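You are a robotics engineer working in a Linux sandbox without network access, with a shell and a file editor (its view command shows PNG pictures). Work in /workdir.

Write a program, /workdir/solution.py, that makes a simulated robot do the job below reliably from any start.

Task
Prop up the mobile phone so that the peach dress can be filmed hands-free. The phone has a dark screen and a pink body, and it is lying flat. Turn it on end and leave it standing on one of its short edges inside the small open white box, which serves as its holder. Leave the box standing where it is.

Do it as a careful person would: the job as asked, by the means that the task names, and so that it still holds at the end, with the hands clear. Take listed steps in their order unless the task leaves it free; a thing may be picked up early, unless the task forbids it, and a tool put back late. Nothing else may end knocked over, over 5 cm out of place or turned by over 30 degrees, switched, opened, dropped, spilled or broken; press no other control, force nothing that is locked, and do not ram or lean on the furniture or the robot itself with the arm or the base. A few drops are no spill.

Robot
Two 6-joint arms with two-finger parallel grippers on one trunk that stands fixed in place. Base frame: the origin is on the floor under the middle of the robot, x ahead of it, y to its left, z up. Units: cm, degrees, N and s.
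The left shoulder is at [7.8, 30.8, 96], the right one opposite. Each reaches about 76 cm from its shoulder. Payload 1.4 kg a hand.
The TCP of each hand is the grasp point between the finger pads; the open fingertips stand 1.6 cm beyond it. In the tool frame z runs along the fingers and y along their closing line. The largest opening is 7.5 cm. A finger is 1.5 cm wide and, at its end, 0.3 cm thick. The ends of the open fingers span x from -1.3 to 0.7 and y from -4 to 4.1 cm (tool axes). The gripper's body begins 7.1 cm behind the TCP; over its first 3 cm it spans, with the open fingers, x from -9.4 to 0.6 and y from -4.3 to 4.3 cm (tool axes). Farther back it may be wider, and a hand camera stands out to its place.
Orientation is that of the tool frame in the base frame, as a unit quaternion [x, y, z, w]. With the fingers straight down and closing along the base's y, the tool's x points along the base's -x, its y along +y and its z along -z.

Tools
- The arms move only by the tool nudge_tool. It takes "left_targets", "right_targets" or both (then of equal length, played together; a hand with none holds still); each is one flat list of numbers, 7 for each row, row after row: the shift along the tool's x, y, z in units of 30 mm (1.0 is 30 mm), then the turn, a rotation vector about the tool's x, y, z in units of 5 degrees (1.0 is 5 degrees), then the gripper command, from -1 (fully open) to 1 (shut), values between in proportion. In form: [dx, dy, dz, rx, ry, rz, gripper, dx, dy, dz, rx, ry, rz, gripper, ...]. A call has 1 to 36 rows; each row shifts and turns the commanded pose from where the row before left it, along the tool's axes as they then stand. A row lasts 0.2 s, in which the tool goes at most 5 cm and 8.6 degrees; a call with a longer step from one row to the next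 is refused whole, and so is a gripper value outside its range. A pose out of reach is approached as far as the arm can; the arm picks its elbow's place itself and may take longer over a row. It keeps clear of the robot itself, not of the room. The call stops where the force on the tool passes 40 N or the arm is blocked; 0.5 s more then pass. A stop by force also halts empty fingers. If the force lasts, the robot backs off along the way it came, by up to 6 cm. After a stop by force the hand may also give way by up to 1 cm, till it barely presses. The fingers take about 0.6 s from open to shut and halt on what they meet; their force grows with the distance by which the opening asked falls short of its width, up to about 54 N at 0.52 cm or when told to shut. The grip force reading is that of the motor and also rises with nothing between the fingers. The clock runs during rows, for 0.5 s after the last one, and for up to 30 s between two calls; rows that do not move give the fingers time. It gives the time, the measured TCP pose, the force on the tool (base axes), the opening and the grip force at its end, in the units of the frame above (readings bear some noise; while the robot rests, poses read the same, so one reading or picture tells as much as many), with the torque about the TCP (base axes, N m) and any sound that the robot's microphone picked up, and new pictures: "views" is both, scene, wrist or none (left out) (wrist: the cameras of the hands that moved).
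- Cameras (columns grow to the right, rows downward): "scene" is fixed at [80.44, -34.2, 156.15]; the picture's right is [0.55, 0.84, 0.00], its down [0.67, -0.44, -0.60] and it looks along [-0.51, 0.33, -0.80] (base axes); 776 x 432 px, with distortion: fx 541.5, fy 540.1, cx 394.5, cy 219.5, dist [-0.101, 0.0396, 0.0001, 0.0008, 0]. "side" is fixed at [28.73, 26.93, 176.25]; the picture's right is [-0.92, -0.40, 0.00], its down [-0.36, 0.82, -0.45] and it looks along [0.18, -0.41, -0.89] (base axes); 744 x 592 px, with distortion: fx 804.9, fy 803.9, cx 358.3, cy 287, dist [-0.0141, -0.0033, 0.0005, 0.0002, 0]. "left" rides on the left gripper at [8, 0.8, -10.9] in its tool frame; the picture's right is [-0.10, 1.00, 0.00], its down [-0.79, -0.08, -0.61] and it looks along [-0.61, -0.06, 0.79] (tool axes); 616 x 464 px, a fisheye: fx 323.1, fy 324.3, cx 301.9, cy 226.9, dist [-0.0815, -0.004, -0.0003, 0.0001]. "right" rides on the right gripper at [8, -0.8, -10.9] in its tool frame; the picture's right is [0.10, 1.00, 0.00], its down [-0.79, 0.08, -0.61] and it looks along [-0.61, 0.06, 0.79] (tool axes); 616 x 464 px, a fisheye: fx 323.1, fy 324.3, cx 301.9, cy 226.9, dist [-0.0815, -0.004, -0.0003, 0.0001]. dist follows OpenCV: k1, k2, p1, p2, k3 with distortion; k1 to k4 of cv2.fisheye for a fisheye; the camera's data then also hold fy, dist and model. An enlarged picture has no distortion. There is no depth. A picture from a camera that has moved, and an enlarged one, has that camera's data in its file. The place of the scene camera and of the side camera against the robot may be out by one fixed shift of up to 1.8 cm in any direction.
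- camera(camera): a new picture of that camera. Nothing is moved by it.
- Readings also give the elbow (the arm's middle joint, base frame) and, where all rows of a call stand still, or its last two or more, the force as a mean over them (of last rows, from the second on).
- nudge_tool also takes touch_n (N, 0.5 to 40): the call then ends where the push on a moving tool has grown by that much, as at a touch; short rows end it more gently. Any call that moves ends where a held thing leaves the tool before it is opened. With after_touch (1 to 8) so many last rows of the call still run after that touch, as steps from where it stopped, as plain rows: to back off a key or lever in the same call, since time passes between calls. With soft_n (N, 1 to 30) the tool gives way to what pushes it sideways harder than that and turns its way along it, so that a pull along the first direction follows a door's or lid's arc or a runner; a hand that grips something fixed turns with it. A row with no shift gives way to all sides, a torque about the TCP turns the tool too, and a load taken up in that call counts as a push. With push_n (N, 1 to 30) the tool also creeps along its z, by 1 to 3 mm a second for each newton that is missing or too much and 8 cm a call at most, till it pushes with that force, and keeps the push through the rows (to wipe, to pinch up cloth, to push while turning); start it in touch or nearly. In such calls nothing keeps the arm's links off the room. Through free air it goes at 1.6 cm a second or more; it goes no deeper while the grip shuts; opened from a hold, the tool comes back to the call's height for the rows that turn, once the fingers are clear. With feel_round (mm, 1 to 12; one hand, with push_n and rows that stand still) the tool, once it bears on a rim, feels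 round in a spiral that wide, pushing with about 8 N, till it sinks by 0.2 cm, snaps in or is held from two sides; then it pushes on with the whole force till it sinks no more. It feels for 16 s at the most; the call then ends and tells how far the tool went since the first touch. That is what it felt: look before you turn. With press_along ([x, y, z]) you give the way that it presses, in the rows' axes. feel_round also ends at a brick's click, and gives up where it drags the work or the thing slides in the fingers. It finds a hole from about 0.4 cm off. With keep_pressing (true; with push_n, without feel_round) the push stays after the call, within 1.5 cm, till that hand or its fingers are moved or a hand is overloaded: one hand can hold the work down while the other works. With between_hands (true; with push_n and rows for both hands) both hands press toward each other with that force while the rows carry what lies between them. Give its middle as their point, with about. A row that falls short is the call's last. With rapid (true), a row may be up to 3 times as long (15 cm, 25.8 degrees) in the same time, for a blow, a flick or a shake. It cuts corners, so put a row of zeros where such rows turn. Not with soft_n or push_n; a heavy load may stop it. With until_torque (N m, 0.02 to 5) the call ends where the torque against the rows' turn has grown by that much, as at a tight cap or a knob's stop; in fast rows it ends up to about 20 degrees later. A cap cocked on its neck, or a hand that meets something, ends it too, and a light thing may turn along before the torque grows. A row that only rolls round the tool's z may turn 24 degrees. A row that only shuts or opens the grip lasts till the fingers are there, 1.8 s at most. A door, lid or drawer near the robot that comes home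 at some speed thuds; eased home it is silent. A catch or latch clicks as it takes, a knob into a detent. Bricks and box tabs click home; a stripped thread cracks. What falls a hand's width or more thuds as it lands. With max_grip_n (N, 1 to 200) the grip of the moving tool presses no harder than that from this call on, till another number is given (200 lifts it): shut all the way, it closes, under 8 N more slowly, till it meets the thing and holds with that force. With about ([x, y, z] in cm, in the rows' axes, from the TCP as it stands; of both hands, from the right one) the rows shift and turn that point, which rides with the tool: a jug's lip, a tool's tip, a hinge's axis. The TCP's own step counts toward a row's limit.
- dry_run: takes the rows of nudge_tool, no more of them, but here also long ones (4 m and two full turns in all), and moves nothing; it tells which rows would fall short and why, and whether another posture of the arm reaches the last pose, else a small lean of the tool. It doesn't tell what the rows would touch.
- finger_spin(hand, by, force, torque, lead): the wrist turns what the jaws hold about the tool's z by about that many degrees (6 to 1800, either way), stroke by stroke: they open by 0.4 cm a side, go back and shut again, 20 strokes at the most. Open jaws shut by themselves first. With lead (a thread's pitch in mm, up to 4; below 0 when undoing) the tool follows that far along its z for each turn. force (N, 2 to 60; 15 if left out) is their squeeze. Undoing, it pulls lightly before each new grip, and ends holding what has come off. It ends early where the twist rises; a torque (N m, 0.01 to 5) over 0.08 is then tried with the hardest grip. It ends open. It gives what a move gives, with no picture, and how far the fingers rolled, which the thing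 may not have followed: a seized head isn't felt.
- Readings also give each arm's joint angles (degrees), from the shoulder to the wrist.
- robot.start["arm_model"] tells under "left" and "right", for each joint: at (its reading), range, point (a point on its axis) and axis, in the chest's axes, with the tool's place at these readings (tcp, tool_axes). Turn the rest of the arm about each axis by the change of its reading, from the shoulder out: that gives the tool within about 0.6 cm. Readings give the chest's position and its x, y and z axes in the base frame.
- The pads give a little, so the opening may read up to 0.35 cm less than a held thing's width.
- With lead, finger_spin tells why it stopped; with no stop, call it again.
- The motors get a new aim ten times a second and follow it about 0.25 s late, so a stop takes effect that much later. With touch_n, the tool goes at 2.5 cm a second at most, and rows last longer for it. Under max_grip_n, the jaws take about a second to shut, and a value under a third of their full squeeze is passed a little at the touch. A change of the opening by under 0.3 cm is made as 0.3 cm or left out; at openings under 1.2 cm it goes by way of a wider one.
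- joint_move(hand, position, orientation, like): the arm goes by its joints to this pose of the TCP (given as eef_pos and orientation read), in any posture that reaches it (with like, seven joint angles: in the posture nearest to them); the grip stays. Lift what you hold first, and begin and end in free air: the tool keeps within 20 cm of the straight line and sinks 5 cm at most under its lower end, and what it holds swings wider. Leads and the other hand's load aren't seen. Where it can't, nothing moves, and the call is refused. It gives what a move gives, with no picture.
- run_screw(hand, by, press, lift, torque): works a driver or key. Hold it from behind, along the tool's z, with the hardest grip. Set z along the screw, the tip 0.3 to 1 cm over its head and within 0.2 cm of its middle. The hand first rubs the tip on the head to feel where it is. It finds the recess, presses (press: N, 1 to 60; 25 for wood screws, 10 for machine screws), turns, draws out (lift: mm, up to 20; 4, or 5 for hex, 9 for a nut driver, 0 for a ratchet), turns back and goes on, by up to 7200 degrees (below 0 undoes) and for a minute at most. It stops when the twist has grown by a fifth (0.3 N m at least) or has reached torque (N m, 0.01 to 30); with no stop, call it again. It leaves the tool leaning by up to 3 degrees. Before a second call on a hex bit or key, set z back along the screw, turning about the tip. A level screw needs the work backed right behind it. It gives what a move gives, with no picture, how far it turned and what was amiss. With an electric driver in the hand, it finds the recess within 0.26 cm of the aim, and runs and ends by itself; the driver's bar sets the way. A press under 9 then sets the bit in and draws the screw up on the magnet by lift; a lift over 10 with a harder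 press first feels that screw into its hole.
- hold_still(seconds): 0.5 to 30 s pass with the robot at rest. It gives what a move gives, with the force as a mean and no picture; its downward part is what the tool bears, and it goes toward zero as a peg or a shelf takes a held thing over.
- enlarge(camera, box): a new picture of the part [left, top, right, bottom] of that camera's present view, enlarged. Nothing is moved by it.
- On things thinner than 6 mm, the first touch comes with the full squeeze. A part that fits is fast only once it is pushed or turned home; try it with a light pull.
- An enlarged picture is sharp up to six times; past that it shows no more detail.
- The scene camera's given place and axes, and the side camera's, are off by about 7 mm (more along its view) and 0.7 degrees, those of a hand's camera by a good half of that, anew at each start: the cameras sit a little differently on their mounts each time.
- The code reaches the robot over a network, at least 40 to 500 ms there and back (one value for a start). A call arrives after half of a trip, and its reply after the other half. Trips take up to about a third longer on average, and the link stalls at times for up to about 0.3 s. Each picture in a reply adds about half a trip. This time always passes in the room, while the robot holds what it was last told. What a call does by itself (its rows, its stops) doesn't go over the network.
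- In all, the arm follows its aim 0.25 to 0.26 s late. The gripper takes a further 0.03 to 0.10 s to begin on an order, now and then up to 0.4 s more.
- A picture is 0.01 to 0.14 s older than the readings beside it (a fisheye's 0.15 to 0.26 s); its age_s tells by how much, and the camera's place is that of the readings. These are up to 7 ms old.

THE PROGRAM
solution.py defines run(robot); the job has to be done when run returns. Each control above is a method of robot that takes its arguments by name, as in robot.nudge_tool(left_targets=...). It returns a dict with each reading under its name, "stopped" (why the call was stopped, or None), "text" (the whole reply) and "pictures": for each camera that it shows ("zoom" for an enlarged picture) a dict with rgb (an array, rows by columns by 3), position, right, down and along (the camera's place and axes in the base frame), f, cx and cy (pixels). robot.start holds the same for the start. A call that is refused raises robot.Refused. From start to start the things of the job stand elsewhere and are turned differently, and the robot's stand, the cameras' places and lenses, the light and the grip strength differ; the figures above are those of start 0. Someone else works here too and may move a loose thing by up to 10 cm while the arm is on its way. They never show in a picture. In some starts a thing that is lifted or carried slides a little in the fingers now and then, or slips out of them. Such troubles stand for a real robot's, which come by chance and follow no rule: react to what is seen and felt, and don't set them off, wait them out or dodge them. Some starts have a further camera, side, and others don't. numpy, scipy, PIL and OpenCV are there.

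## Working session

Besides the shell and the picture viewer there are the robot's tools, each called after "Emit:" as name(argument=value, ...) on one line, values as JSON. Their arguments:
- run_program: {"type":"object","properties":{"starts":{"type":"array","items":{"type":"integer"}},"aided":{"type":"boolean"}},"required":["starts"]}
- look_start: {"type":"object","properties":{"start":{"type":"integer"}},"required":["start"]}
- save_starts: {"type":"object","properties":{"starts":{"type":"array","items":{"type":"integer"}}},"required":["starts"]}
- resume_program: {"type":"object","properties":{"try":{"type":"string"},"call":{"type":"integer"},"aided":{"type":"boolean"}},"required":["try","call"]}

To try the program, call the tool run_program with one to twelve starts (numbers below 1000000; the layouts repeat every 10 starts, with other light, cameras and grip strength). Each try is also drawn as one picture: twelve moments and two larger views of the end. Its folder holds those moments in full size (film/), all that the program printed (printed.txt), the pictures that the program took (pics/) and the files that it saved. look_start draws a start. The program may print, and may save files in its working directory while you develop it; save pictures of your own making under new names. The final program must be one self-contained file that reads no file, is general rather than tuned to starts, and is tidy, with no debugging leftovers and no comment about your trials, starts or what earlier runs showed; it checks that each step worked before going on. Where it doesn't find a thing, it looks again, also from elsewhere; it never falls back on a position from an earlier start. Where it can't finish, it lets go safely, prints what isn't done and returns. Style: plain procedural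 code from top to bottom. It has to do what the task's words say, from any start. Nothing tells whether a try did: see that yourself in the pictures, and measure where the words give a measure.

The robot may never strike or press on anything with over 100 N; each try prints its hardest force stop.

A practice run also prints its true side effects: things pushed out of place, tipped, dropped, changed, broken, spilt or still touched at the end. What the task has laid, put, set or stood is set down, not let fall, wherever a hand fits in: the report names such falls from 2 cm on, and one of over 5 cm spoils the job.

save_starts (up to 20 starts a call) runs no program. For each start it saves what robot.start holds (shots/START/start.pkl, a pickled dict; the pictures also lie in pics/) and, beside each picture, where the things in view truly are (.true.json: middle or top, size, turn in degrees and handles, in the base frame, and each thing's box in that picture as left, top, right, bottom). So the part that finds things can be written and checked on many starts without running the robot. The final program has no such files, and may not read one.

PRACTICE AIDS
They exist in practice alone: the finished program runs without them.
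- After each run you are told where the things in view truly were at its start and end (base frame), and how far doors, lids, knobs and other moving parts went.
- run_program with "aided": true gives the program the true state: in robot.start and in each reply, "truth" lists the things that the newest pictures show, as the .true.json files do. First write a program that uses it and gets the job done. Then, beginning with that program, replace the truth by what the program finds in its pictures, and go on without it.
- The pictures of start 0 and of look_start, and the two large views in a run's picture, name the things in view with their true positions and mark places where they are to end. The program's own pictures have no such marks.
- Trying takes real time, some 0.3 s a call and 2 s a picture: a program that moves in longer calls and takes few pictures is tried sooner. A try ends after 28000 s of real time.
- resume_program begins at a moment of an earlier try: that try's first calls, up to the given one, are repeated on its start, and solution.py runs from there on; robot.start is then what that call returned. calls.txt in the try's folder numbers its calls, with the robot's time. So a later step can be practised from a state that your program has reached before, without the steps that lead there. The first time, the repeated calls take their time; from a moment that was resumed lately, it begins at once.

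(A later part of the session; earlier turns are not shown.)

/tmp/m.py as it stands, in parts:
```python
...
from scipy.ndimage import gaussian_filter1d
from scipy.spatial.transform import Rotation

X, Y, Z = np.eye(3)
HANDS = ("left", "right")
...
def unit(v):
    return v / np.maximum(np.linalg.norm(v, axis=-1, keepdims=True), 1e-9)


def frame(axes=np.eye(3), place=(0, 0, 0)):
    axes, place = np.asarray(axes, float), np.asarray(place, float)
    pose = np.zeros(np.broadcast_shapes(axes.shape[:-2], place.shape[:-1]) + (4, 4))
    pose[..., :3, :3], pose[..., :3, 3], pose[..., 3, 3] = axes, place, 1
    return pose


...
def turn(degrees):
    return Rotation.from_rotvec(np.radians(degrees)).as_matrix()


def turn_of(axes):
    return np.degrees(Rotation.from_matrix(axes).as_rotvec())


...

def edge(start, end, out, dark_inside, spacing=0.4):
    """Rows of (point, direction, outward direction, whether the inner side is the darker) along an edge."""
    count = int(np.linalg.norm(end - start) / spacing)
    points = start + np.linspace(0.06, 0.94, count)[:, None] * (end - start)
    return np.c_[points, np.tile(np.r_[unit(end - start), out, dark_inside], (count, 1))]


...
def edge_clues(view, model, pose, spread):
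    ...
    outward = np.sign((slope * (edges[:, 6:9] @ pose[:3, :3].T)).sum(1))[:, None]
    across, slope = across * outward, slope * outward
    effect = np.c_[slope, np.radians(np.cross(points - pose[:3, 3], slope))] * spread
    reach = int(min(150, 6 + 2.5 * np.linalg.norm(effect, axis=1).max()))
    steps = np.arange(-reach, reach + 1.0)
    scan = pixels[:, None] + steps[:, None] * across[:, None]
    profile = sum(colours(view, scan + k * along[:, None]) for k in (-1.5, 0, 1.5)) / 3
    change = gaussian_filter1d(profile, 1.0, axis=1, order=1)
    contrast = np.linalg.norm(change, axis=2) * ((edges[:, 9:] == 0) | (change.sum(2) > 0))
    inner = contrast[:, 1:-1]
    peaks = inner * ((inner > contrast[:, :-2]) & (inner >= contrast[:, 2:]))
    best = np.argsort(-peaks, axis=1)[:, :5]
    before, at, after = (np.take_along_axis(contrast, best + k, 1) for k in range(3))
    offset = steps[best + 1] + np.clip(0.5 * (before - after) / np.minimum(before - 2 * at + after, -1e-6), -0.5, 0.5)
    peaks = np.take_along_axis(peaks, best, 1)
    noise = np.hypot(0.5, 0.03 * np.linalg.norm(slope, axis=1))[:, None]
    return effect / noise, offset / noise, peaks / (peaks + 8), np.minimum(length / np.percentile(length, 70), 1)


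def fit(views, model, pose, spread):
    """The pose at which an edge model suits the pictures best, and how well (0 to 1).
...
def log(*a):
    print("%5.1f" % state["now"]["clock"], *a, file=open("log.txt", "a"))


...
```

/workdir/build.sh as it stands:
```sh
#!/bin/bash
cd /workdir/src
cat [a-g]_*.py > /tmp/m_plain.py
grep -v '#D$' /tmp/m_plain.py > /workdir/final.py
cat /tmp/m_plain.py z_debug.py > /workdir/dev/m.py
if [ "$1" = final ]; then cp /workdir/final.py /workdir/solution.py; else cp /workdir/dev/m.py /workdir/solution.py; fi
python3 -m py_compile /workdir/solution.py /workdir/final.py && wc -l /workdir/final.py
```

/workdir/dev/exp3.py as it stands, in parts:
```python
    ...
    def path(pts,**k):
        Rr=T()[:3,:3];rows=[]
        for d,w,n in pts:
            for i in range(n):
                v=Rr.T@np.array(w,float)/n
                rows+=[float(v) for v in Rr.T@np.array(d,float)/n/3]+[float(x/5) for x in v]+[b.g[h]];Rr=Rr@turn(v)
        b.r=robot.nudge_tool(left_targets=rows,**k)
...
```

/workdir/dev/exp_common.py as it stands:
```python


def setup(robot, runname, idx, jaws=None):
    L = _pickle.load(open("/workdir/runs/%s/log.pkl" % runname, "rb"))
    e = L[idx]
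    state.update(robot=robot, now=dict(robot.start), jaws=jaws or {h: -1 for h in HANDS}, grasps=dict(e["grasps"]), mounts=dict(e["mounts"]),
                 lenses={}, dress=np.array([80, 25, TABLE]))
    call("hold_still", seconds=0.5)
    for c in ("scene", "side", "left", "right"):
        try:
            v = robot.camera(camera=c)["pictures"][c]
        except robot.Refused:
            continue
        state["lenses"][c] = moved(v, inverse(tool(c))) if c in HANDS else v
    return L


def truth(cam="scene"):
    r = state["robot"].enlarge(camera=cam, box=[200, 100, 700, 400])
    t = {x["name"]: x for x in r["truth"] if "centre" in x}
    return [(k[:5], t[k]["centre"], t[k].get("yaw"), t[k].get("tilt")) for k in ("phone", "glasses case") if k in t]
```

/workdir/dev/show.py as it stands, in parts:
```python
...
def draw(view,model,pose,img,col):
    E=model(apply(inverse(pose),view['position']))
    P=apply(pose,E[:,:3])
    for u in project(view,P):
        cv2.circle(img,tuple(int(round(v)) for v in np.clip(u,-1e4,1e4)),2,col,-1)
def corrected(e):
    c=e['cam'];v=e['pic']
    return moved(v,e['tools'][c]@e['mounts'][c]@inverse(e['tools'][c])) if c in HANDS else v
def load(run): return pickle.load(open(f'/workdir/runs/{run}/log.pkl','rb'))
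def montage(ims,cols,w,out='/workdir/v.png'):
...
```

```bash
cd /workdir && cat src/g_task.py src/z_debug.py; cat mkexp.sh lg.sh dev/show.py
```

```text
# ---------------------------------------------------------------- the steps

TIPS = np.array([[x, y, 1.6] for y in (-OPEN / 2, OPEN / 2) for x in (-0.7, 0.45)])


def fingertips(lying, pose):
    """The near finger's gap to the lying phone, and the heights of the near and the far tip over its upper face."""
    tips = apply(inverse(lying) @ pose, TIPS).reshape(2, 2, 3)
    near, far = sorted((finger[finger[:, 2].argmin()] - 0.45 * Z for finger in tips), key=lambda tip: tip[1])
    return -PHONE[1] - near[1] + max(-near[2] - 0.95, 0) * (far[2] - near[2]) / OPEN, near[2], far[2]


def straddling(lying, grasp, roll, finger, height, gap):
    """The rolled grasp with one tip (1 near, 2 far) at this height and the near finger at this gap."""
    pose = lying @ frame(turn(roll * X)) @ grasp
    pose = shifted(pose, (height - fingertips(lying, pose)[finger]) * lying[:3, 2])
    return shifted(pose, (fingertips(lying, pose)[0] - gap) * lying[:3, 1])


def straddle(hand, phone, grasp, box):
    """Bring the barely wider jaws round the phone. Gives the phone as last seen, or None if that failed.

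    The near finger goes down beside it and closes up to its edge, which leads the far finger past the other."""
    half_turn, normal = outward(hand, phone), phone[:3, 2]
    lean, roll = slant(phone), best_roll(hand, phone, grasp, box)[1]
    log("roll", best_roll(hand, phone, grasp, box))  #D
    beside, past, home = (-1.5, (lean, 2, -0.9), 1.9 - 0.04 * roll) if raised(phone) else (-0.75, (3, 2, -0.7), 1.0)
    grasp, pushes, descents, sinkings = half_turn @ grasp, 0, 0, 0
    for attempt in range(18):
        lying, pose = phone @ half_turn, tool(hand)
        gap, near, far = fingertips(lying, pose)
        log(" tips", np.array([gap, near, far]), "along %.2f" % (inverse(lying) @ pose @ inverse(grasp))[0, 3], "spare %.0f" % joints(hand, pose)[1], state["now"][hand + "_wrist_force"])  #D
        if near < 0.1 and gap < -0.3 or far < -0.1 and gap > 0.5 or angle_between(phone[:3, 2], normal) > 4.5:
            return None
        if far < -0.45:
            goal = straddling(lying, grasp, roll, 2, -home, 0.05)
            if sinkings == 2 or far < 0.45 - home and np.linalg.norm(turn_of((inverse(pose) @ goal)[:3, :3])) < 3:
                return phone if far < -0.55 else None
            sinkings += 1
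        elif near < beside + 0.45 and gap > 0.1 and not descents:
            goal = shifted(pose, (gap + 0.25) * lying[:3, 1] + max(0.45 - far, 0) * lying[:3, 2])
            pushes += 1
        elif near < beside + 0.45:
            goal = straddling(lying, grasp, *past, -0.1)
            descents += 1
        else:
            goal = straddling(lying, grasp, lean, 1, min(max(near, 0.8), 1.3), 0.6)
            step = inverse(pose) @ goal
            if near < 0.3 or abs(gap - 0.6) < 0.3 and np.linalg.norm(step[:3, 3]) < 0.8 and np.linalg.norm(turn_of(step[:3, :3])) < 2:
                goal = straddling(lying, grasp, lean, 1, beside, 0.55)
        if pushes > 4 or descents > 2:
            return None
        follow(hand, [goal], pace=0.5 if near < 2 else 1.2)
        phone = see_phone(hand, phone, 0.7, 3)
        if phone is None:
            return None
    return None


def pick(hand, phone, grasp, box):
    """Take the lying phone by its width and lift it."""
    set_jaws(hand, OPEN)
    travel(hand, over(hand, rolled(hand, phone, grasp, slant(phone))), box)
    check_mount(hand)
    for attempt in range(3):
        phone = see_phone(hand, phone, 2.0, 4)
        if phone is None:
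            return False
        between = straddle(hand, phone, grasp, box)
        if between is not None:
            width = set_jaws(hand, 0)
            log(" shut", width)  #D
            if width > 6.5:
                state["grasps"][hand] = inverse(between) @ tool(hand)
                follow(hand, [backed(shifted(tool(hand), 1.5 * Z), 1), over(hand, tool(hand))], pace=1.0)
                return holding(hand)
            set_jaws(hand, OPEN)
        follow(hand, [backed(shifted(tool(hand), 2 * Z), 2), over(hand, rolled(hand, phone, grasp, slant(phone)))], pace=1.0)
    return False


def holding(hand):
    """Whether the jaws still stand open by what they gripped."""
    log(" holding", hand, state["now"][hand + "_opening"], state["now"][hand + "_gripper_force"])  #D
    if state["now"][hand + "_opening"] < 0.4:
        state["grasps"][hand] = None
    return state["grasps"][hand] is not None


def held(hand):
    """The phone in a width grasp as the hand's own camera sees it, or None."""
    phone = see_phone(hand, tool(hand) @ inverse(state["grasps"][hand]), 0.7, 5) if holding(hand) else None
    if phone is not None:
        state["grasps"][hand] = inverse(phone) @ tool(hand)
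    return phone


def hand_over(giver, box):
    """Pass the phone to the other hand, which takes it by its faces at the camera end."""
    taker = OTHER[giver]
    if held(giver) is None:
        return False
    grasp = state["grasps"][giver]
    meeting = best_meeting(giver, grasp, tool(giver), box, meeting_places())[1]
    merit, meeting, hold = best_meeting(giver, grasp, tool(giver), box, meeting_places(meeting))
    log("meeting %.1f" % merit, meeting[:3, 3], heading(-hold[:3, 2]).round(), hold[2, 1])  #D
    travel(giver, meeting @ grasp, box)
    phone = held(giver)
    if phone is None:
        return False
    travel(taker, peeking(phone, hold), box)
    check_mount(taker)
    phone = see_phone(taker, phone, 2, 5)
    if phone is None:
        return False
    state["jaws"][taker] = 1 - 2 * AJAR / OPEN
    follow(taker, [backed(phone @ hold, 10), backed(phone @ hold, 6)], pace=1.5)
    follow(taker, [phone @ hold], pace=1.0)
    before = tool(taker)
    width = set_jaws(taker, 0)
    log("taken", width, (inverse(before) @ tool(taker))[:3, 3], state["now"][taker + "_wrist_force"])  #D
    held(giver)
    if not 0.5 < width < 1.5:
        return False
    state["grasps"][taker], state["grasps"][giver] = hold, None
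    set_jaws(giver, OPEN)
    follow(giver, [backed(shifted(tool(giver), 3 * phone[:3, 2]), 1), backed(shifted(tool(giver), 6 * phone[:3, 2]), 5)], pace=1.0)
    return holding(taker)


def put(hand, box, boxes):
    """Lower the held phone into the box, steering by how the cameras see it against the box, and let go."""
    idle, grasp = OTHER[hand], state["grasps"][hand]
    merit, way = best_put(hand, grasp, box)
    log("put %.1f" % merit, way)  #D
    poses = [box @ standing(way, height) @ grasp for height in (0, 13)]
    travel(idle, best_watch(idle, box[:3, 3] + 7 * Z, box[:3, 0], box, poses + [tool(hand)]), box)
    view = picture(idle, box, BOX + 5)
    pose, quality = fit([view], box_edges, box, [2, 2, 2, 3, 3, 4])
    note_fit(pose=pose, box=True, prior=box)  #D
    log("watch %.2f" % quality, tool(idle)[:3, 3], pose[:3, 3] - box[:3, 3])  #D
    if quality > 0.45:
        boxes[idle] = pose
    boxes = {camera: pose @ frame(turn(180 * (pose[:3, 0] @ box[:3, 0] < 0) * Z)) for camera, pose in boxes.items()}
    travel(hand, poses[1], box)
    phone, slack, tilt = inverse(box) @ tool(hand) @ inverse(grasp), 1.8, 5
    for attempt in range(14):
        if not holding(hand):
            return False
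        phone = see_at_box(boxes, phone, slack, tilt)
        if phone is None:
            return False
        foot = apply(phone, -PHONE[0] * X)
        height = foot[2] + BOX[2] - WALL
        goal = standing(way, height)
        miss = apply(goal, -PHONE[0] * X) - foot
        twist = np.linalg.norm(turn_of(goal[:3, :3] @ phone[:3, :3].T))
        log("  height %.1f" % height, "miss", miss, "%.1f" % twist, state["now"][hand + "_wrist_force"])  #D
        if height < 0.75:
            break
        if height > INSIDE - 0.5:
            aligned = abs(miss[0]) < 0.7 and abs(miss[1]) < 0.3 and twist < 3 and height < INSIDE + 2
            heights = [INSIDE + 0.5, INSIDE - 2.5] if aligned else [INSIDE + 2.5, INSIDE + 1.2]
        else:
            heights = [max(height - 4, 0)]
        start = tool(hand)
        place = shifted(box, apply(start, inverse(grasp)[:3, 3]) - apply(box, phone[:3, 3]))
        in_hand = inverse(place @ phone) @ start
        follow(hand, [place @ standing(way, h) @ in_hand for h in heights], pace=0.7)
        phone, slack, tilt = inverse(place) @ tool(hand) @ inverse(in_hand), 0.6, 2
    else:
        return False
    state["grasps"][hand] = None
    set_jaws(hand, *np.arange(1.5, 5.1, 0.5))
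    follow(hand, [backed(shifted(tool(hand), 2 * Z), 3), backed(shifted(tool(hand), 5 * Z), 7)], pace=1.0)
    see_at_box(boxes, phone, 0.7, 8)
    return True


def run(robot):
    start = robot.start
    state.update(robot=robot, now=dict(start), jaws={hand: -1 for hand in HANDS}, grasps={hand: None for hand in HANDS},
                 mounts={hand: frame() for hand in HANDS}, lenses=dict(start["pictures"]), dress=np.array([80, 25, TABLE]))
    for hand in HANDS:
        state["lenses"][hand] = moved(start["pictures"][hand], inverse(tool(hand)))
    views = {camera: view for camera, view in start["pictures"].items() if camera not in HANDS}
    boxes, phone = find_box(views), find_phone(views)
    box = level(list(boxes.values())[0], TABLE + BOX[2])
    phone = level(phone, TABLE + REST + 0.45)
    state["holds"], state["front"] = rank_holds(box), max(phone[0, 3] - 8, 44)
    merit, hand, grasp = best_pick(phone, box)
    log("plan", "%.1f" % merit, hand, grasp[:3, 3], grasp[:3, 0])  #D
    park(OTHER[hand], box)
    if not pick(hand, phone, grasp, box):
        return print("pick")
    boxes = find_box({camera: picture(camera) for camera in views})
    box = level(list(boxes.values())[0], TABLE + BOX[2])
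    state["holds"] = rank_holds(box)
    if not hand_over(hand, box):
        return print("hand over")
    if not put(OTHER[hand], box, boxes):
        return print("put")


import pickle as _pickle, traceback as _tb
np.set_printoptions(precision=2, suppress=True, linewidth=200)
_LOG = []
_TRUE = {}


def log(*a):
    print("%5.1f" % state["now"]["clock"], *a, file=open("log.txt", "a"))


def log_rel(views, guess, phone, quality, slack, tilt):
    for v in views:
        v["entry"]["fits"].append(dict(pose=v["box"] @ phone, rel=phone, guess=guess, group=views[0]["entry"]["n"], slack=slack, tilt=tilt))
    t = {x["name"]: x for e in _LOG[-3:] for x in e["truth"] or [] if "centre" in x and len(x.get("size", [])) == 3}
    extra = ""
    if "phone" in t and "small gift box" in t:
        b = t["small gift box"]
        extra = "true %s tilt %s" % (np.abs(apply(inverse(frame(turn(b["yaw"] * Z), b["centre"])), t["phone"]["centre"])) * [np.sign(phone[0, 3]), np.sign(phone[1, 3]), 1], t["phone"].get("tilt"))
    log(" rel %.2f" % quality, "centre", phone[:3, 3], extra, "foot", apply(phone, -PHONE[0] * X), "up", phone[:3, 0], "moved", phone[:3, 3] - guess[:3, 3], turn_of(phone[:3, :3] @ guess[:3, :3].T))


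def log_picture(camera, reply, key):
    _LOG.append(dict(cam=camera, pic=reply["pictures"][key], tools={h: tool(h) for h in HANDS}, mounts=dict(state["mounts"]),
                     grasps=dict(state["grasps"]), truth=reply.get("truth"), clock=state["now"]["clock"], n=len(_LOG)))
    for t in reply.get("truth") or []:
        if "centre" in t and len(t.get("size", [])) == 3 and t["name"] in ("phone", "small gift box", "glasses case"):
            v = (t["centre"], t.get("yaw"), t.get("tilt"))
            if t["name"] not in _TRUE or np.abs(np.subtract(_TRUE[t["name"]][0], v[0])).max() > 0.35:
                log("      TRUE", t["name"], *v)
                _TRUE[t["name"]] = v


def note_fit(view=None, **k):
    _LOG[-1].setdefault("fits", []).append(k)


_run = run


def run(robot):
    _LOG.clear(); _TRUE.clear()
    try:
        _run(robot)
    except Exception:
        print(_tb.format_exc()[-900:])
    _pickle.dump(_LOG, open("log.pkl", "wb"))
#!/bin/bash
cd /workdir; ./build.sh >/dev/null; cat dev/m.py dev/exp_common.py "$1" > solution.py; python3 -m py_compile solution.py
#!/bin/bash
# lg.sh run from to
sed -n "/$2/,/$3/p" /workdir/runs/$1/log.txt | grep -v ' reg\|holding' | awk '/ see /{printf "[%s] ", $4; next} {print}' | cut -c1-${W:-150}
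import sys,pickle
from m import *
from PIL import Image
def draw(view,model,pose,img,col):
    E=model(apply(inverse(pose),view['position']))
    P=apply(pose,E[:,:3])
    for u in project(view,P):
        cv2.circle(img,tuple(int(round(v)) for v in np.clip(u,-1e4,1e4)),2,col,-1)
def corrected(e):
    c=e['cam'];v=e['pic']
    return moved(v,e['tools'][c]@e['mounts'][c]@inverse(e['tools'][c])) if c in HANDS else v
def load(run): return pickle.load(open(f'/workdir/runs/{run}/log.pkl','rb'))
def montage(ims,cols,w,out='/workdir/v.png'):
    ims=[Image.fromarray(i) for i in ims]
    ims=[i.resize((w,int(i.height*w/i.width)),Image.LANCZOS) for i in ims]
    rows=[ims[i:i+cols] for i in range(0,len(ims),cols)]
    W=Image.new('RGB',(w*cols,sum(max(i.height for i in r) for r in rows)));y=0
    for r in rows:
        for k,i in enumerate(r): W.paste(i,(k*w,y))
        y+=max(i.height for i in r)
    W.save(out)
if __name__=='__main__':
    ims=[]
    for a in sys.argv[3:]:
        run,idx=a.split(':');L=load(run)
        for i in idx.split(','):
            e=L[int(i)];v=corrected(e);img=v['rgb'].copy()
            for f in e.get('fits',[]):
                pv=moved(v,f['shift']) if 'shift' in f else v
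                draw(pv,box_edges if f.get('box') else phone_edges,f['pose'],img,(255,0,0) if f.get('box') else (0,255,0))
            cv2.putText(img,'%s %d %s %.0fs'%(run[-8:],e['n'],e['cam'],e['clock']),(5,22),0,.8,(255,255,0),2)
            ims.append(img)
    montage(ims,int(sys.argv[1]),int(sys.argv[2]))
```

```bash
cd /workdir && ls runs | tail -50 | tr '\n' ' '; ls runs/013_start21; cat dev/exp_common.py; cat /tmp/c3.py | head -60; ls /tmp/*.py
```

```text
002_start0 003_start1 003_start3 003_start4 003_start6 004_start1 004_start6 005_start0 006_start0 006_start2 006_start4 007_start0 007_start2 007_start4 007_start7 008_start7 009_start7 010_start0 010_start11 010_start13 010_start15 010_start16 010_start18 010_start2 010_start7 011_start11 012_start11 012_start14 012_start20 012_start22 012_start4 012_start6 013_start14 013_start20 013_start21 013_start22 013_start4 013_start6 calls.txt
film
film.png
log.pkl
log.txt
pics
printed.txt
solution.py


def setup(robot, runname, idx, jaws=None):
    L = _pickle.load(open("/workdir/runs/%s/log.pkl" % runname, "rb"))
    e = L[idx]
    state.update(robot=robot, now=dict(robot.start), jaws=jaws or {h: -1 for h in HANDS}, grasps=dict(e["grasps"]), mounts=dict(e["mounts"]),
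                 lenses={}, dress=np.array([80, 25, TABLE]))
    call("hold_still", seconds=0.5)
    for c in ("scene", "side", "left", "right"):
        try:
            v = robot.camera(camera=c)["pictures"][c]
        except robot.Refused:
            continue
        state["lenses"][c] = moved(v, inverse(tool(c))) if c in HANDS else v
    return L


def truth(cam="scene"):
    r = state["robot"].enlarge(camera=cam, box=[200, 100, 700, 400])
    t = {x["name"]: x for x in r["truth"] if "centre" in x}
    return [(k[:5], t[k]["centre"], t[k].get("yaw"), t[k].get("tilt")) for k in ("phone", "glasses case") if k in t]

import sys;sys.path.insert(0,'/workdir/dev')
from show import *
ims=[]
for s in range(20):
    st=pickle.load(open(f'/workdir/shots/{s}/start.pkl','rb'));o='%2d'%s
    for cam in ('scene','side','left','right'):
        v=st['pictures'][cam]
        if cam in HANDS:
            y0=v['position'][1]
            P=np.array(list(itertools.product(np.arange(46,60,1.),np.arange(y0-20,y0+20,1.),[80])))
        else: P=np.array(list(itertools.product(range(48, 64, 2), range(-30, 31, 3), [80])))
        P=P[in_picture(v,project(v,P))]
        t=tint(v,frame(),P);o+=' | %5.2f %5.2f %.1f'%(t[0],t[2],t[1])
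        if s in(0,3,4,16) and cam in HANDS:
            im=v['rgb'].copy()
            for u in project(v,P[::7]): cv2.circle(im,tuple(u.astype(int).tolist()),1,(0,255,0),-1)
            ims.append(im)
    print(o)
montage(ims,4,400)
/tmp/c1.py
/tmp/c2.py
/tmp/c3.py
/tmp/e1.py
/tmp/m.py
/tmp/m_plain.py
/tmp/t1.py
/tmp/t2.py
/tmp/t3.py
/tmp/t4.py
/tmp/t5.py
/tmp/t6.py
```

View /workdir/start0/pics/000_scene.png

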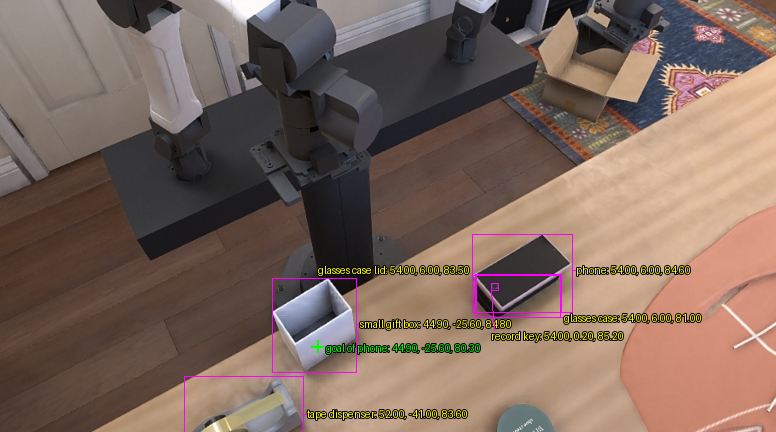

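```bash
cd /workdir && for r in 013_start14 013_start6; do echo == $r; ./lg.sh $r meeting ZZZ | head -30; done; cat /tmp/c2.py; python3 - <<'E'
import sys;sys.path.insert(0,'/workdir/dev')
from show import *
for r in ('013_start14','013_start6','013_start20','013_start21','013_start4'):
    L=load(r);print(r,' '.join('%d:%s%s'%(e['n'],e['cam'][:2],'*' if e.get('fits') else '') for e in L))
E
```

```text
== 013_start14
 37.0 meeting -0.9 [53.9   8.49 98.03] -60.0 1.0
 37.0 travel left -0.3 6 0 42
 49.8       TRUE phone [52.9, 9.0, 99.9] 38.0 82
[0.67]  49.8 travel right 0.7 0 6 39
 59.1 mount right 0.70 [-0.37 -0.15 -0.72] [-0.21 -0.05  0.18]
[0.34] 
== 013_start6
 33.7 meeting 1.1 [52.05  9.61 94.74] 30.0 1.0
 33.7 travel left -0.1 3 0 25
 42.5       TRUE phone [51.4, 10.0, 96.1] 4.0 20
[0.67]  42.5 travel right 0.0 0 0 30
 49.4 mount right 0.68 [-0.46  0.01  0.4 ] [-0.12 -0.12  0.11]
[0.46]  56.5 taken 0.0 [-1.13 -1.63  0.56] [-4.6, -3.5, 0.6]
 56.5       TRUE phone [52.5, 10.0, 96.1] 5.0 17
[0.53] 
import sys;sys.path.insert(0,'/workdir/dev')
from show import *
ims=[]
for a in sys.argv[1:]:
    run,idx=a.split(':');L=load(run)
    for i in idx.split(','):
        rgb=L[int(i)]['pic']['rgb'];l=np.log(cv2.GaussianBlur(rgb.astype(np.float32),(0,0),1.2)+5)
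        r,b=l[...,0]-l[...,1],l[...,2]-l[...,1]
        sg=lambda x:1/(1+np.exp(-x))
        w=sg((r+b-0.09)/0.02)*sg((r-0.06)/0.02)*sg((0.33-r)/0.03)*sg((l[...,1]-np.log(45))/0.15)
        S=lambda x:cv2.resize(x,(400,400))
        ims+= [S(rgb),S(np.dstack([w*255]*3).astype(np.uint8))]
montage(ims,6,300)
013_start14 0:sc 1:si 2:sc 3:si 4:le 5:le* 6:le* 7:le* 8:le* 9:le* 10:le* 11:le* 12:le* 13:le* 14:sc 15:si 16:sc 17:si 18:le* 19:le* 20:ri 21:ri*
013_start6 0:sc 1:si 2:sc 3:si 4:le 5:le* 6:le* 7:le* 8:le* 9:le* 10:le* 11:le* 12:le* 13:sc 14:si 15:sc 16:si 17:le* 18:le* 19:ri 20:ri* 21:le*
013_start20 0:sc 1:si 2:sc 3:si 4:le 5:le* 6:le* 7:le* 8:le* 9:le* 10:le* 11:le* 12:le* 13:le* 14:le* 15:sc 16:si 17:sc 18:si 19:le* 20:le* 21:ri 22:ri* 23:le* 24:le* 25:sc* 26:si* 27:le* 28:sc* 29:si* 30:le* 31:sc* 32:si* 33:le* 34:sc* 35:si* 36:le* 37:sc* 38:si* 39:le* 40:sc* 41:si* 42:le* 43:sc* 44:si* 45:le* 46:sc* 47:si* 48:le* 49:sc* 50:si* 51:le* 52:sc* 53:si* 54:le* 55:sc* 56:si* 57:le* 58:sc* 59:si* 60:le* 61:sc* 62:si* 63:le* 64:sc* 65:si* 66:le*
013_start21 0:sc 1:si 2:sc 3:si 4:le 5:le* 6:le* 7:le* 8:le* 9:le* 10:le* 11:le* 12:le* 13:le* 14:sc 15:si 16:sc 17:si 18:le* 19:le* 20:ri 21:ri* 22:le* 23:le* 24:sc* 25:si* 26:sc* 27:si* 28:sc* 29:si* 30:sc* 31:si*
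013_start4 0:sc 1:sc 2:si 3:le 4:le* 5:le* 6:le* 7:le* 8:le* 9:le* 10:le* 11:le* 12:le* 13:sc 14:si 15:sc 16:si 17:le* 18:le* 19:ri 20:ri* 21:le* 22:le* 23:sc* 24:si* 25:le* 26:sc* 27:si* 28:le* 29:sc* 30:si* 31:le* 32:sc* 33:si* 34:le* 35:sc* 36:si* 37:le* 38:sc* 39:si* 40:le*
```

```bash
cd /workdir/dev && python3 show.py 4 400 013_start14:19,21 013_start6:18,20 013_start20:20,22 013_start21:19,21 013_start4:18,20 013_start20:25,26 && echo ok
```

```text
ok
```

View /workdir/v.png

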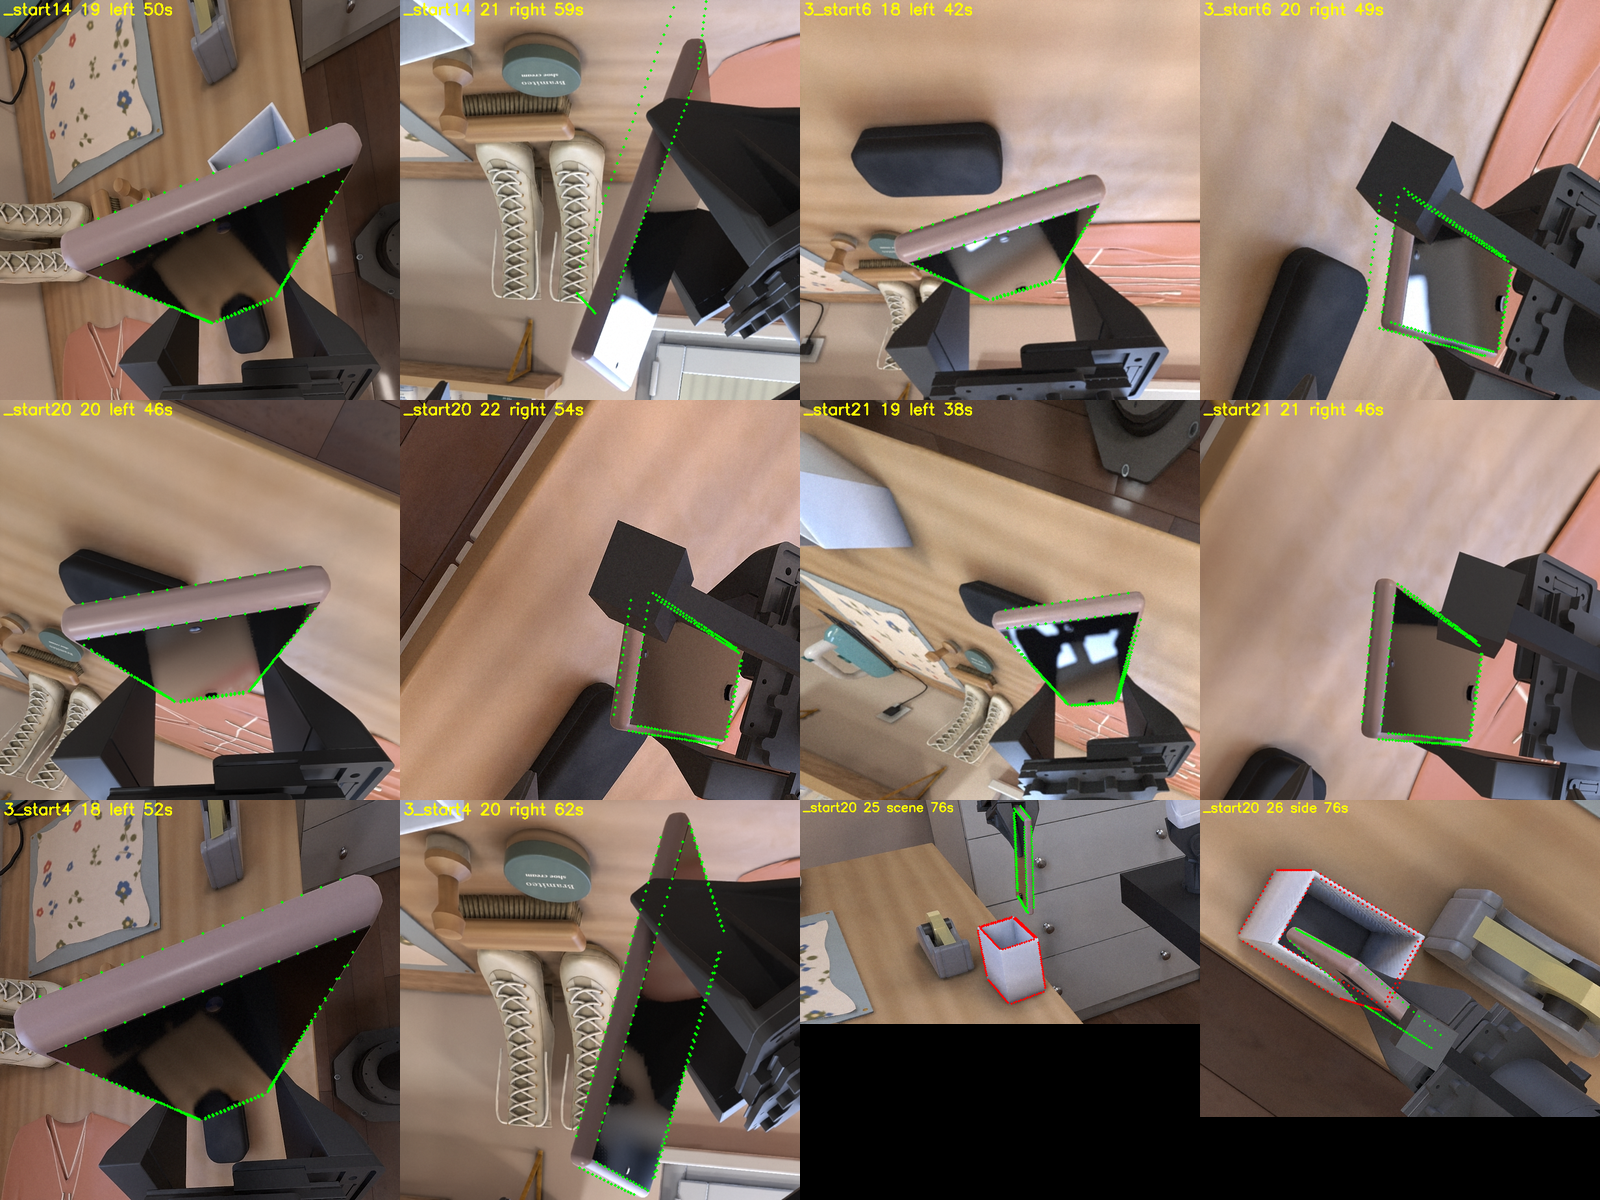

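```bash
cd /workdir/dev && cat /tmp/c1.py; python3 - <<'E'
from show import *
import os
for r in sorted(os.listdir('/workdir/runs')):
    if r[:3]<'010': continue
    try: L=load(r)
    except Exception as ex: print(r,'none'); continue
    print(r,' '.join('%d:%s'%(e['n'],e['cam'][:2]) for e in L if e.get('fits') and e['cam']=='right'), 'put groups',sorted({f['group'] for e in L for f in e.get('fits',[]) if 'group' in f}))
E
```

```text
import sys;sys.path.insert(0,'/workdir/dev')
from show import *
import json,glob,os
def startview(run,cam):
    j=json.load(open(f'/workdir/runs/{run}/pics/000_{cam}.json'))
    v={k:(np.array(x) if isinstance(x,list) else x) for k,x in j.items()}
    v['rgb']=np.array(Image.open(f'/workdir/runs/{run}/pics/000_{cam}.png').convert('RGB'));return v
def chroma(c):
    l=np.log(c+5);return np.stack([l[...,0]-l[...,1],l[...,2]-l[...,1],l[...,1]],-1)
def body(view,model,pose,d):
    E=model(apply(inverse(pose),view['position']))
    P=apply(pose,E[:,:3]+E[:,6:9]*np.where(E[:,9:]>0,d,-d))
    px=project(view,P);ok=in_picture(view,px)
    return chroma(colours(view,px[ok][None])[0])
if __name__=='__main__':
  for d in sorted(glob.glob('/workdir/runs/01[023]_*')):
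    run=os.path.basename(d);L=load(run);s=run[1:3]+'/'+run[9:].ljust(2)
    for cam in ('scene','side','left','right'):
        t=table_tint(startview(run,cam))[[0,2,1]];A=[];B=[]
        for e in L:
            if e['cam']==cam:
                v=corrected(e)
                for f in e.get('fits',[]):
                    (B if f.get('box') else A).append(body(v,box_edges if f.get('box') else phone_edges,f["pose"],0.14))
        s+=' | %s T%5.2f%5.2f'%(cam[:2],*t[:2])
        for Z_ in (A,B):
            if Z_: 
                m=np.median(np.vstack(Z_),0); s+=' %s%5.2f%5.2f'%('P' if Z_ is A else 'B',*m[:2])
            else: s+=' '*12
    print(s)
010_start0 16:ri 17:ri 18:ri put groups [21, 24, 27, 30, 33, 36, 39, 42, 45, 48, 51, 54, 57, 60]
010_start11  put groups []
010_start13 16:ri 17:ri 18:ri put groups [21, 24, 27, 30, 33, 36]
010_start15 17:ri 18:ri 19:ri put groups [22, 24, 26, 28, 30, 32, 34, 36, 38, 40, 42, 44, 46, 48]
010_start16 16:ri 17:ri 18:ri put groups [21, 23, 25, 27, 29, 31, 33, 35, 37, 39, 41, 43, 45, 47]
010_start18 16:ri 17:ri 18:ri put groups [21, 24, 27, 30, 33, 36, 39, 42, 45, 48, 51, 54]
010_start2 15:ri 16:ri 17:ri put groups [20, 23, 26, 29, 32, 35, 38, 41, 44, 47, 50, 53, 56, 59]
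010_start7 15:ri 16:ri 17:ri put groups [20, 23, 26, 29, 32, 35]
011_start11  put groups []
012_start11 27:ri put groups [30, 32, 34, 36, 38, 40, 42]
012_start14  put groups []
012_start20 18:ri put groups [21, 23, 25, 27, 29, 31]
012_start22  put groups []
012_start4 18:ri put groups []
012_start6  put groups []
013_start14 21:ri put groups []
013_start20 22:ri put groups [25, 28, 31, 34, 37, 40, 43, 46, 49, 52, 55, 58, 61]
013_start21 21:ri put groups [24, 26, 29]
013_start22  put groups []
013_start4 20:ri put groups [23, 26, 29, 32, 35, 38]
013_start6 20:ri put groups []
```

```bash
cd /workdir && python3 - <<'E'
import re
p='src/d_vision.py';s=open(p).read()
s=s.replace('''def edge(start, end, out, dark_inside, spacing=0.4):
    """Rows of (point, direction, outward direction, whether the inner side is the darker) along an edge."""
    count = int(np.linalg.norm(end - start) / spacing)
    points = start + np.linspace(0.06, 0.94, count)[:, None] * (end - start)
    return np.c_[points, np.tile(np.r_[unit(end - start), out, dark_inside], (count, 1))]
''','''def pinkness(rgb):
    """How much colours are like the phone's body (0 to 1)."""
    red, green, blue = np.moveaxis(np.log(rgb + 5), -1, 0)
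    red, blue = red - green, blue - green
    return (expit((red + blue - 0.07) / 0.025) * expit((red - 0.05) / 0.025)
            * expit((0.26 - red / 2 + blue / 2) / 0.025) * expit((green - 3.7) / 0.15))


def edge(start, end, out, dark_inside, spacing=0.4):
    """Rows of (point, direction, outward direction, whether the inner side is the darker) along an edge."""
    count = int(np.linalg.norm(end - start) / spacing)
    points = start + np.linspace(0.06, 0.94, count)[:, None] * (end - start)
    return np.c_[points, np.tile(np.r_[unit(end - start), out, dark_inside], (count, 1))]
''')
s=s.replace('''    contrast = np.linalg.norm(change, axis=2) * ((edges[:, 9:] == 0) | (change.sum(2) > 0))
    inner = contrast[:, 1:-1]
    peaks = inner * ((inner > contrast[:, :-2]) & (inner >= contrast[:, 2:]))
''','''    contrast = np.linalg.norm(change, axis=2) * ((edges[:, 9:] == 0) | (change.sum(2) > 0))
    trust = np.ones_like(contrast)
    if model is phone_edges and PINK:
        pink = pinkness(gaussian_filter1d(profile, 1.0, axis=1))
        rise = np.clip(5 * gaussian_filter1d(pink, 2.0, axis=1, order=1) * (2 * edges[:, 9:] - 1), 0, 1)
        contrast, trust = contrast + PINK[1] * rise, PINK[0] + (1 - PINK[0]) * rise
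    inner = contrast[:, 1:-1]
    peaks = inner / (inner + 8) * trust[:, 1:-1] * ((inner > contrast[:, :-2]) & (inner >= contrast[:, 2:]))
''')
s=s.replace("offset / noise, peaks / (peaks + 8), ","offset / noise, peaks, ")
s=s.replace("def pinkness(","PINK = [0.3, 5]\n\n\ndef pinkness(")
open(p,'w').write(s)
p='src/a_geometry.py';s=open(p).read()
s=s.replace("from scipy.spatial.transform import Rotation\n","from scipy.spatial.transform import Rotation\nfrom scipy.special import expit\n")
open(p,'w').write(s)
E
./build.sh && cat > dev/bench1.py <<'E'
from show import *
import m,os
cases=[]
for r in sorted(os.listdir('/workdir/runs')):
    if r[:3]<'010' or r[:3]>'013': continue
    L=load(r)
    for e in L:
        if e['cam']=='right':
            for f in e.get('fits',[]):
                if 'guess' in f and 'group' not in f: cases.append((r,e['n'],corrected(e),f['guess'],f['pose']))
out=[];ims=[]
rng=np.random.default_rng(1)
for r,n,v,g,p in cases:
    res=[fit([v],phone_edges,frame(turn(rng.normal(size=3)*2*(k>1))@s[:3,:3],s[:3,3]+rng.normal(size=3)*(k>1)),[1.5]*3+[5]*3) for k,s in enumerate([g,p]*3)]
    pose,q=max(res,key=lambda x:x[1])
    out.append((r,n,v,g,pose));print(len(out)-1,r,n,'%.2f'%q,pose[:3,3]-g[:3,3],turn_of(pose[:3,:3]@g[:3,:3].T),np.array([x[1] for x in res]))
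    img=v['rgb'].copy();draw(v,phone_edges,pose,img,(0,255,0));cv2.putText(img,'%d %.2f'%(len(out)-1,q),(5,42),0,1.6,(255,255,0),3);ims.append(cv2.resize(img,(400,400),interpolation=cv2.INTER_AREA))
pickle.dump(out,open('/tmp/b1.pkl','wb'))
montage(ims,6,300)
E
cd dev && time python3 bench1.py
```

```text
914 /workdir/final.py
0 010_start0 16 0.36 [0.25 1.13 1.41] [3.93 0.46 1.93] [0.36 0.36 0.36 0.36 0.36 0.36]
1 010_start0 17 0.33 [-1.54  0.05  1.34] [ 0.76 -6.42  1.74] [0.31 0.29 0.29 0.33 0.27 0.28]
2 010_start0 18 0.31 [-2.42 -0.38  0.6 ] [-0.03  0.12 -1.62] [0.3  0.25 0.26 0.21 0.31 0.27]
3 010_start13 16 0.30 [ 0.18 -0.09 -0.38] [ 0.94  4.66 -1.62] [0.3 0.3 0.3 0.3 0.3 0.3]
4 010_start13 17 0.42 [ 0.27 -0.12 -0.06] [1.2  0.07 0.34] [0.42 0.42 0.4  0.42 0.42 0.4 ]
5 010_start13 18 0.46 [-0.28 -0.13  0.46] [1.59 0.21 1.26] [0.46 0.46 0.43 0.42 0.4  0.46]
6 010_start15 17 0.31 [-0.71 -0.7  -0.05] [1.28 0.01 0.14] [0.3  0.3  0.3  0.3  0.3  0.31]
7 010_start15 18 0.37 [ 1.03  1.18 -0.09] [ 2.92 -1.47 -0.63] [0.37 0.36 0.35 0.27 0.37 0.36]
8 010_start15 19 0.38 [ 0.05 -1.26  0.4 ] [-2.39  0.96  3.73] [0.38 0.38 0.38 0.38 0.35 0.35]
9 010_start16 16 0.32 [-0.25  0.65  1.35] [ 0.04 -0.24 -1.79] [0.32 0.32 0.32 0.32 0.32 0.32]
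10 010_start16 17 0.31 [-1.42 -0.26  0.27] [0.78 1.03 0.33] [0.3  0.3  0.31 0.29 0.28 0.13]
11 010_start16 18 0.34 [-2.48  0.62 -0.18] [0.45 1.5  1.6 ] [0.33 0.34 0.34 0.34 0.34 0.29]
12 010_start18 16 0.36 [ 0.22 -0.9  -1.58] [-3.53  6.14  2.46] [0.36 0.36 0.3  0.36 0.36 0.36]
13 010_start18 17 0.33 [-0.86  1.28  0.13] [ 1.52 -3.21  5.14] [0.32 0.31 0.28 0.3  0.33 0.3 ]
14 010_start18 18 0.33 [-1.35  0.73  0.53] [ 0.27 -2.    1.16] [0.32 0.31 0.33 0.25 0.31 0.33]
15 010_start2 15 0.31 [-0.01  1.75  0.59] [3.65 2.21 0.18] [0.31 0.31 0.31 0.31 0.22 0.31]
16 010_start2 16 0.39 [ 0.02  0.45 -0.16] [ 4.01 -0.56  1.02] [0.39 0.39 0.36 0.31 0.35 0.37]
17 010_start2 17 0.40 [-1.05 -0.02  0.07] [0.65 0.99 2.38] [0.4  0.4  0.33 0.39 0.38 0.39]
18 010_start7 15 0.31 [-0.87  0.68 -0.7 ] [1.73 5.03 1.33] [0.3  0.31 0.3  0.31 0.31 0.3 ]
19 010_start7 16 0.30 [ 1.5   0.69 -0.59] [-6.14  0.89 -1.42] [0.29 0.29 0.29 0.29 0.3  0.29]
20 010_start7 17 0.34 [0.05 0.9  0.42] [ 1.4  -1.06 -0.17] [0.34 0.33 0.29 0.33 0.29 0.3 ]
21 012_start11 27 0.27 [-0.25  0.29 -1.6 ] [0.86 4.85 2.67] [0.26 0.26 0.26 0.27 0.26 0.26]
22 012_start20 18 0.38 [0.54 1.25 1.29] [4.25 0.65 1.65] [0.38 0.38 0.38 0.38 0.38 0.38]
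23 012_start4 18 0.25 [-1.23  0.68  3.53] [ 0.18 -8.56  2.27] [0.24 0.25 0.23 0.25 0.13 0.14]
24 013_start14 21 0.43 [ 1.28  0.45 -0.02] [  6.7    5.88 -16.19] [0.19 0.4  0.43 0.41 0.19 0.4 ]
25 013_start20 22 0.20 [0.65 1.4  1.52] [ 4.31 -0.05  2.09] [0.2  0.19 0.18 0.19 0.2  0.19]
26 013_start21 21 0.30 [-0.12 -0.56 -1.01] [-0.67  5.24  1.76] [0.3 0.3 0.3 0.3 0.3 0.3]
27 013_start4 20 0.31 [-2.18  0.88  3.07] [ 0.84 -7.92  1.79] [0.31 0.31 0.28 0.31 0.31 0.31]
28 013_start6 20 0.19 [-0.34  0.17  1.1 ] [ 0.52  1.24 -0.89] [0.18 0.17 0.19 0.18 0.18 0.11]
real	0m8.303s
user	0m12.513s
sys	0m0.304s
```

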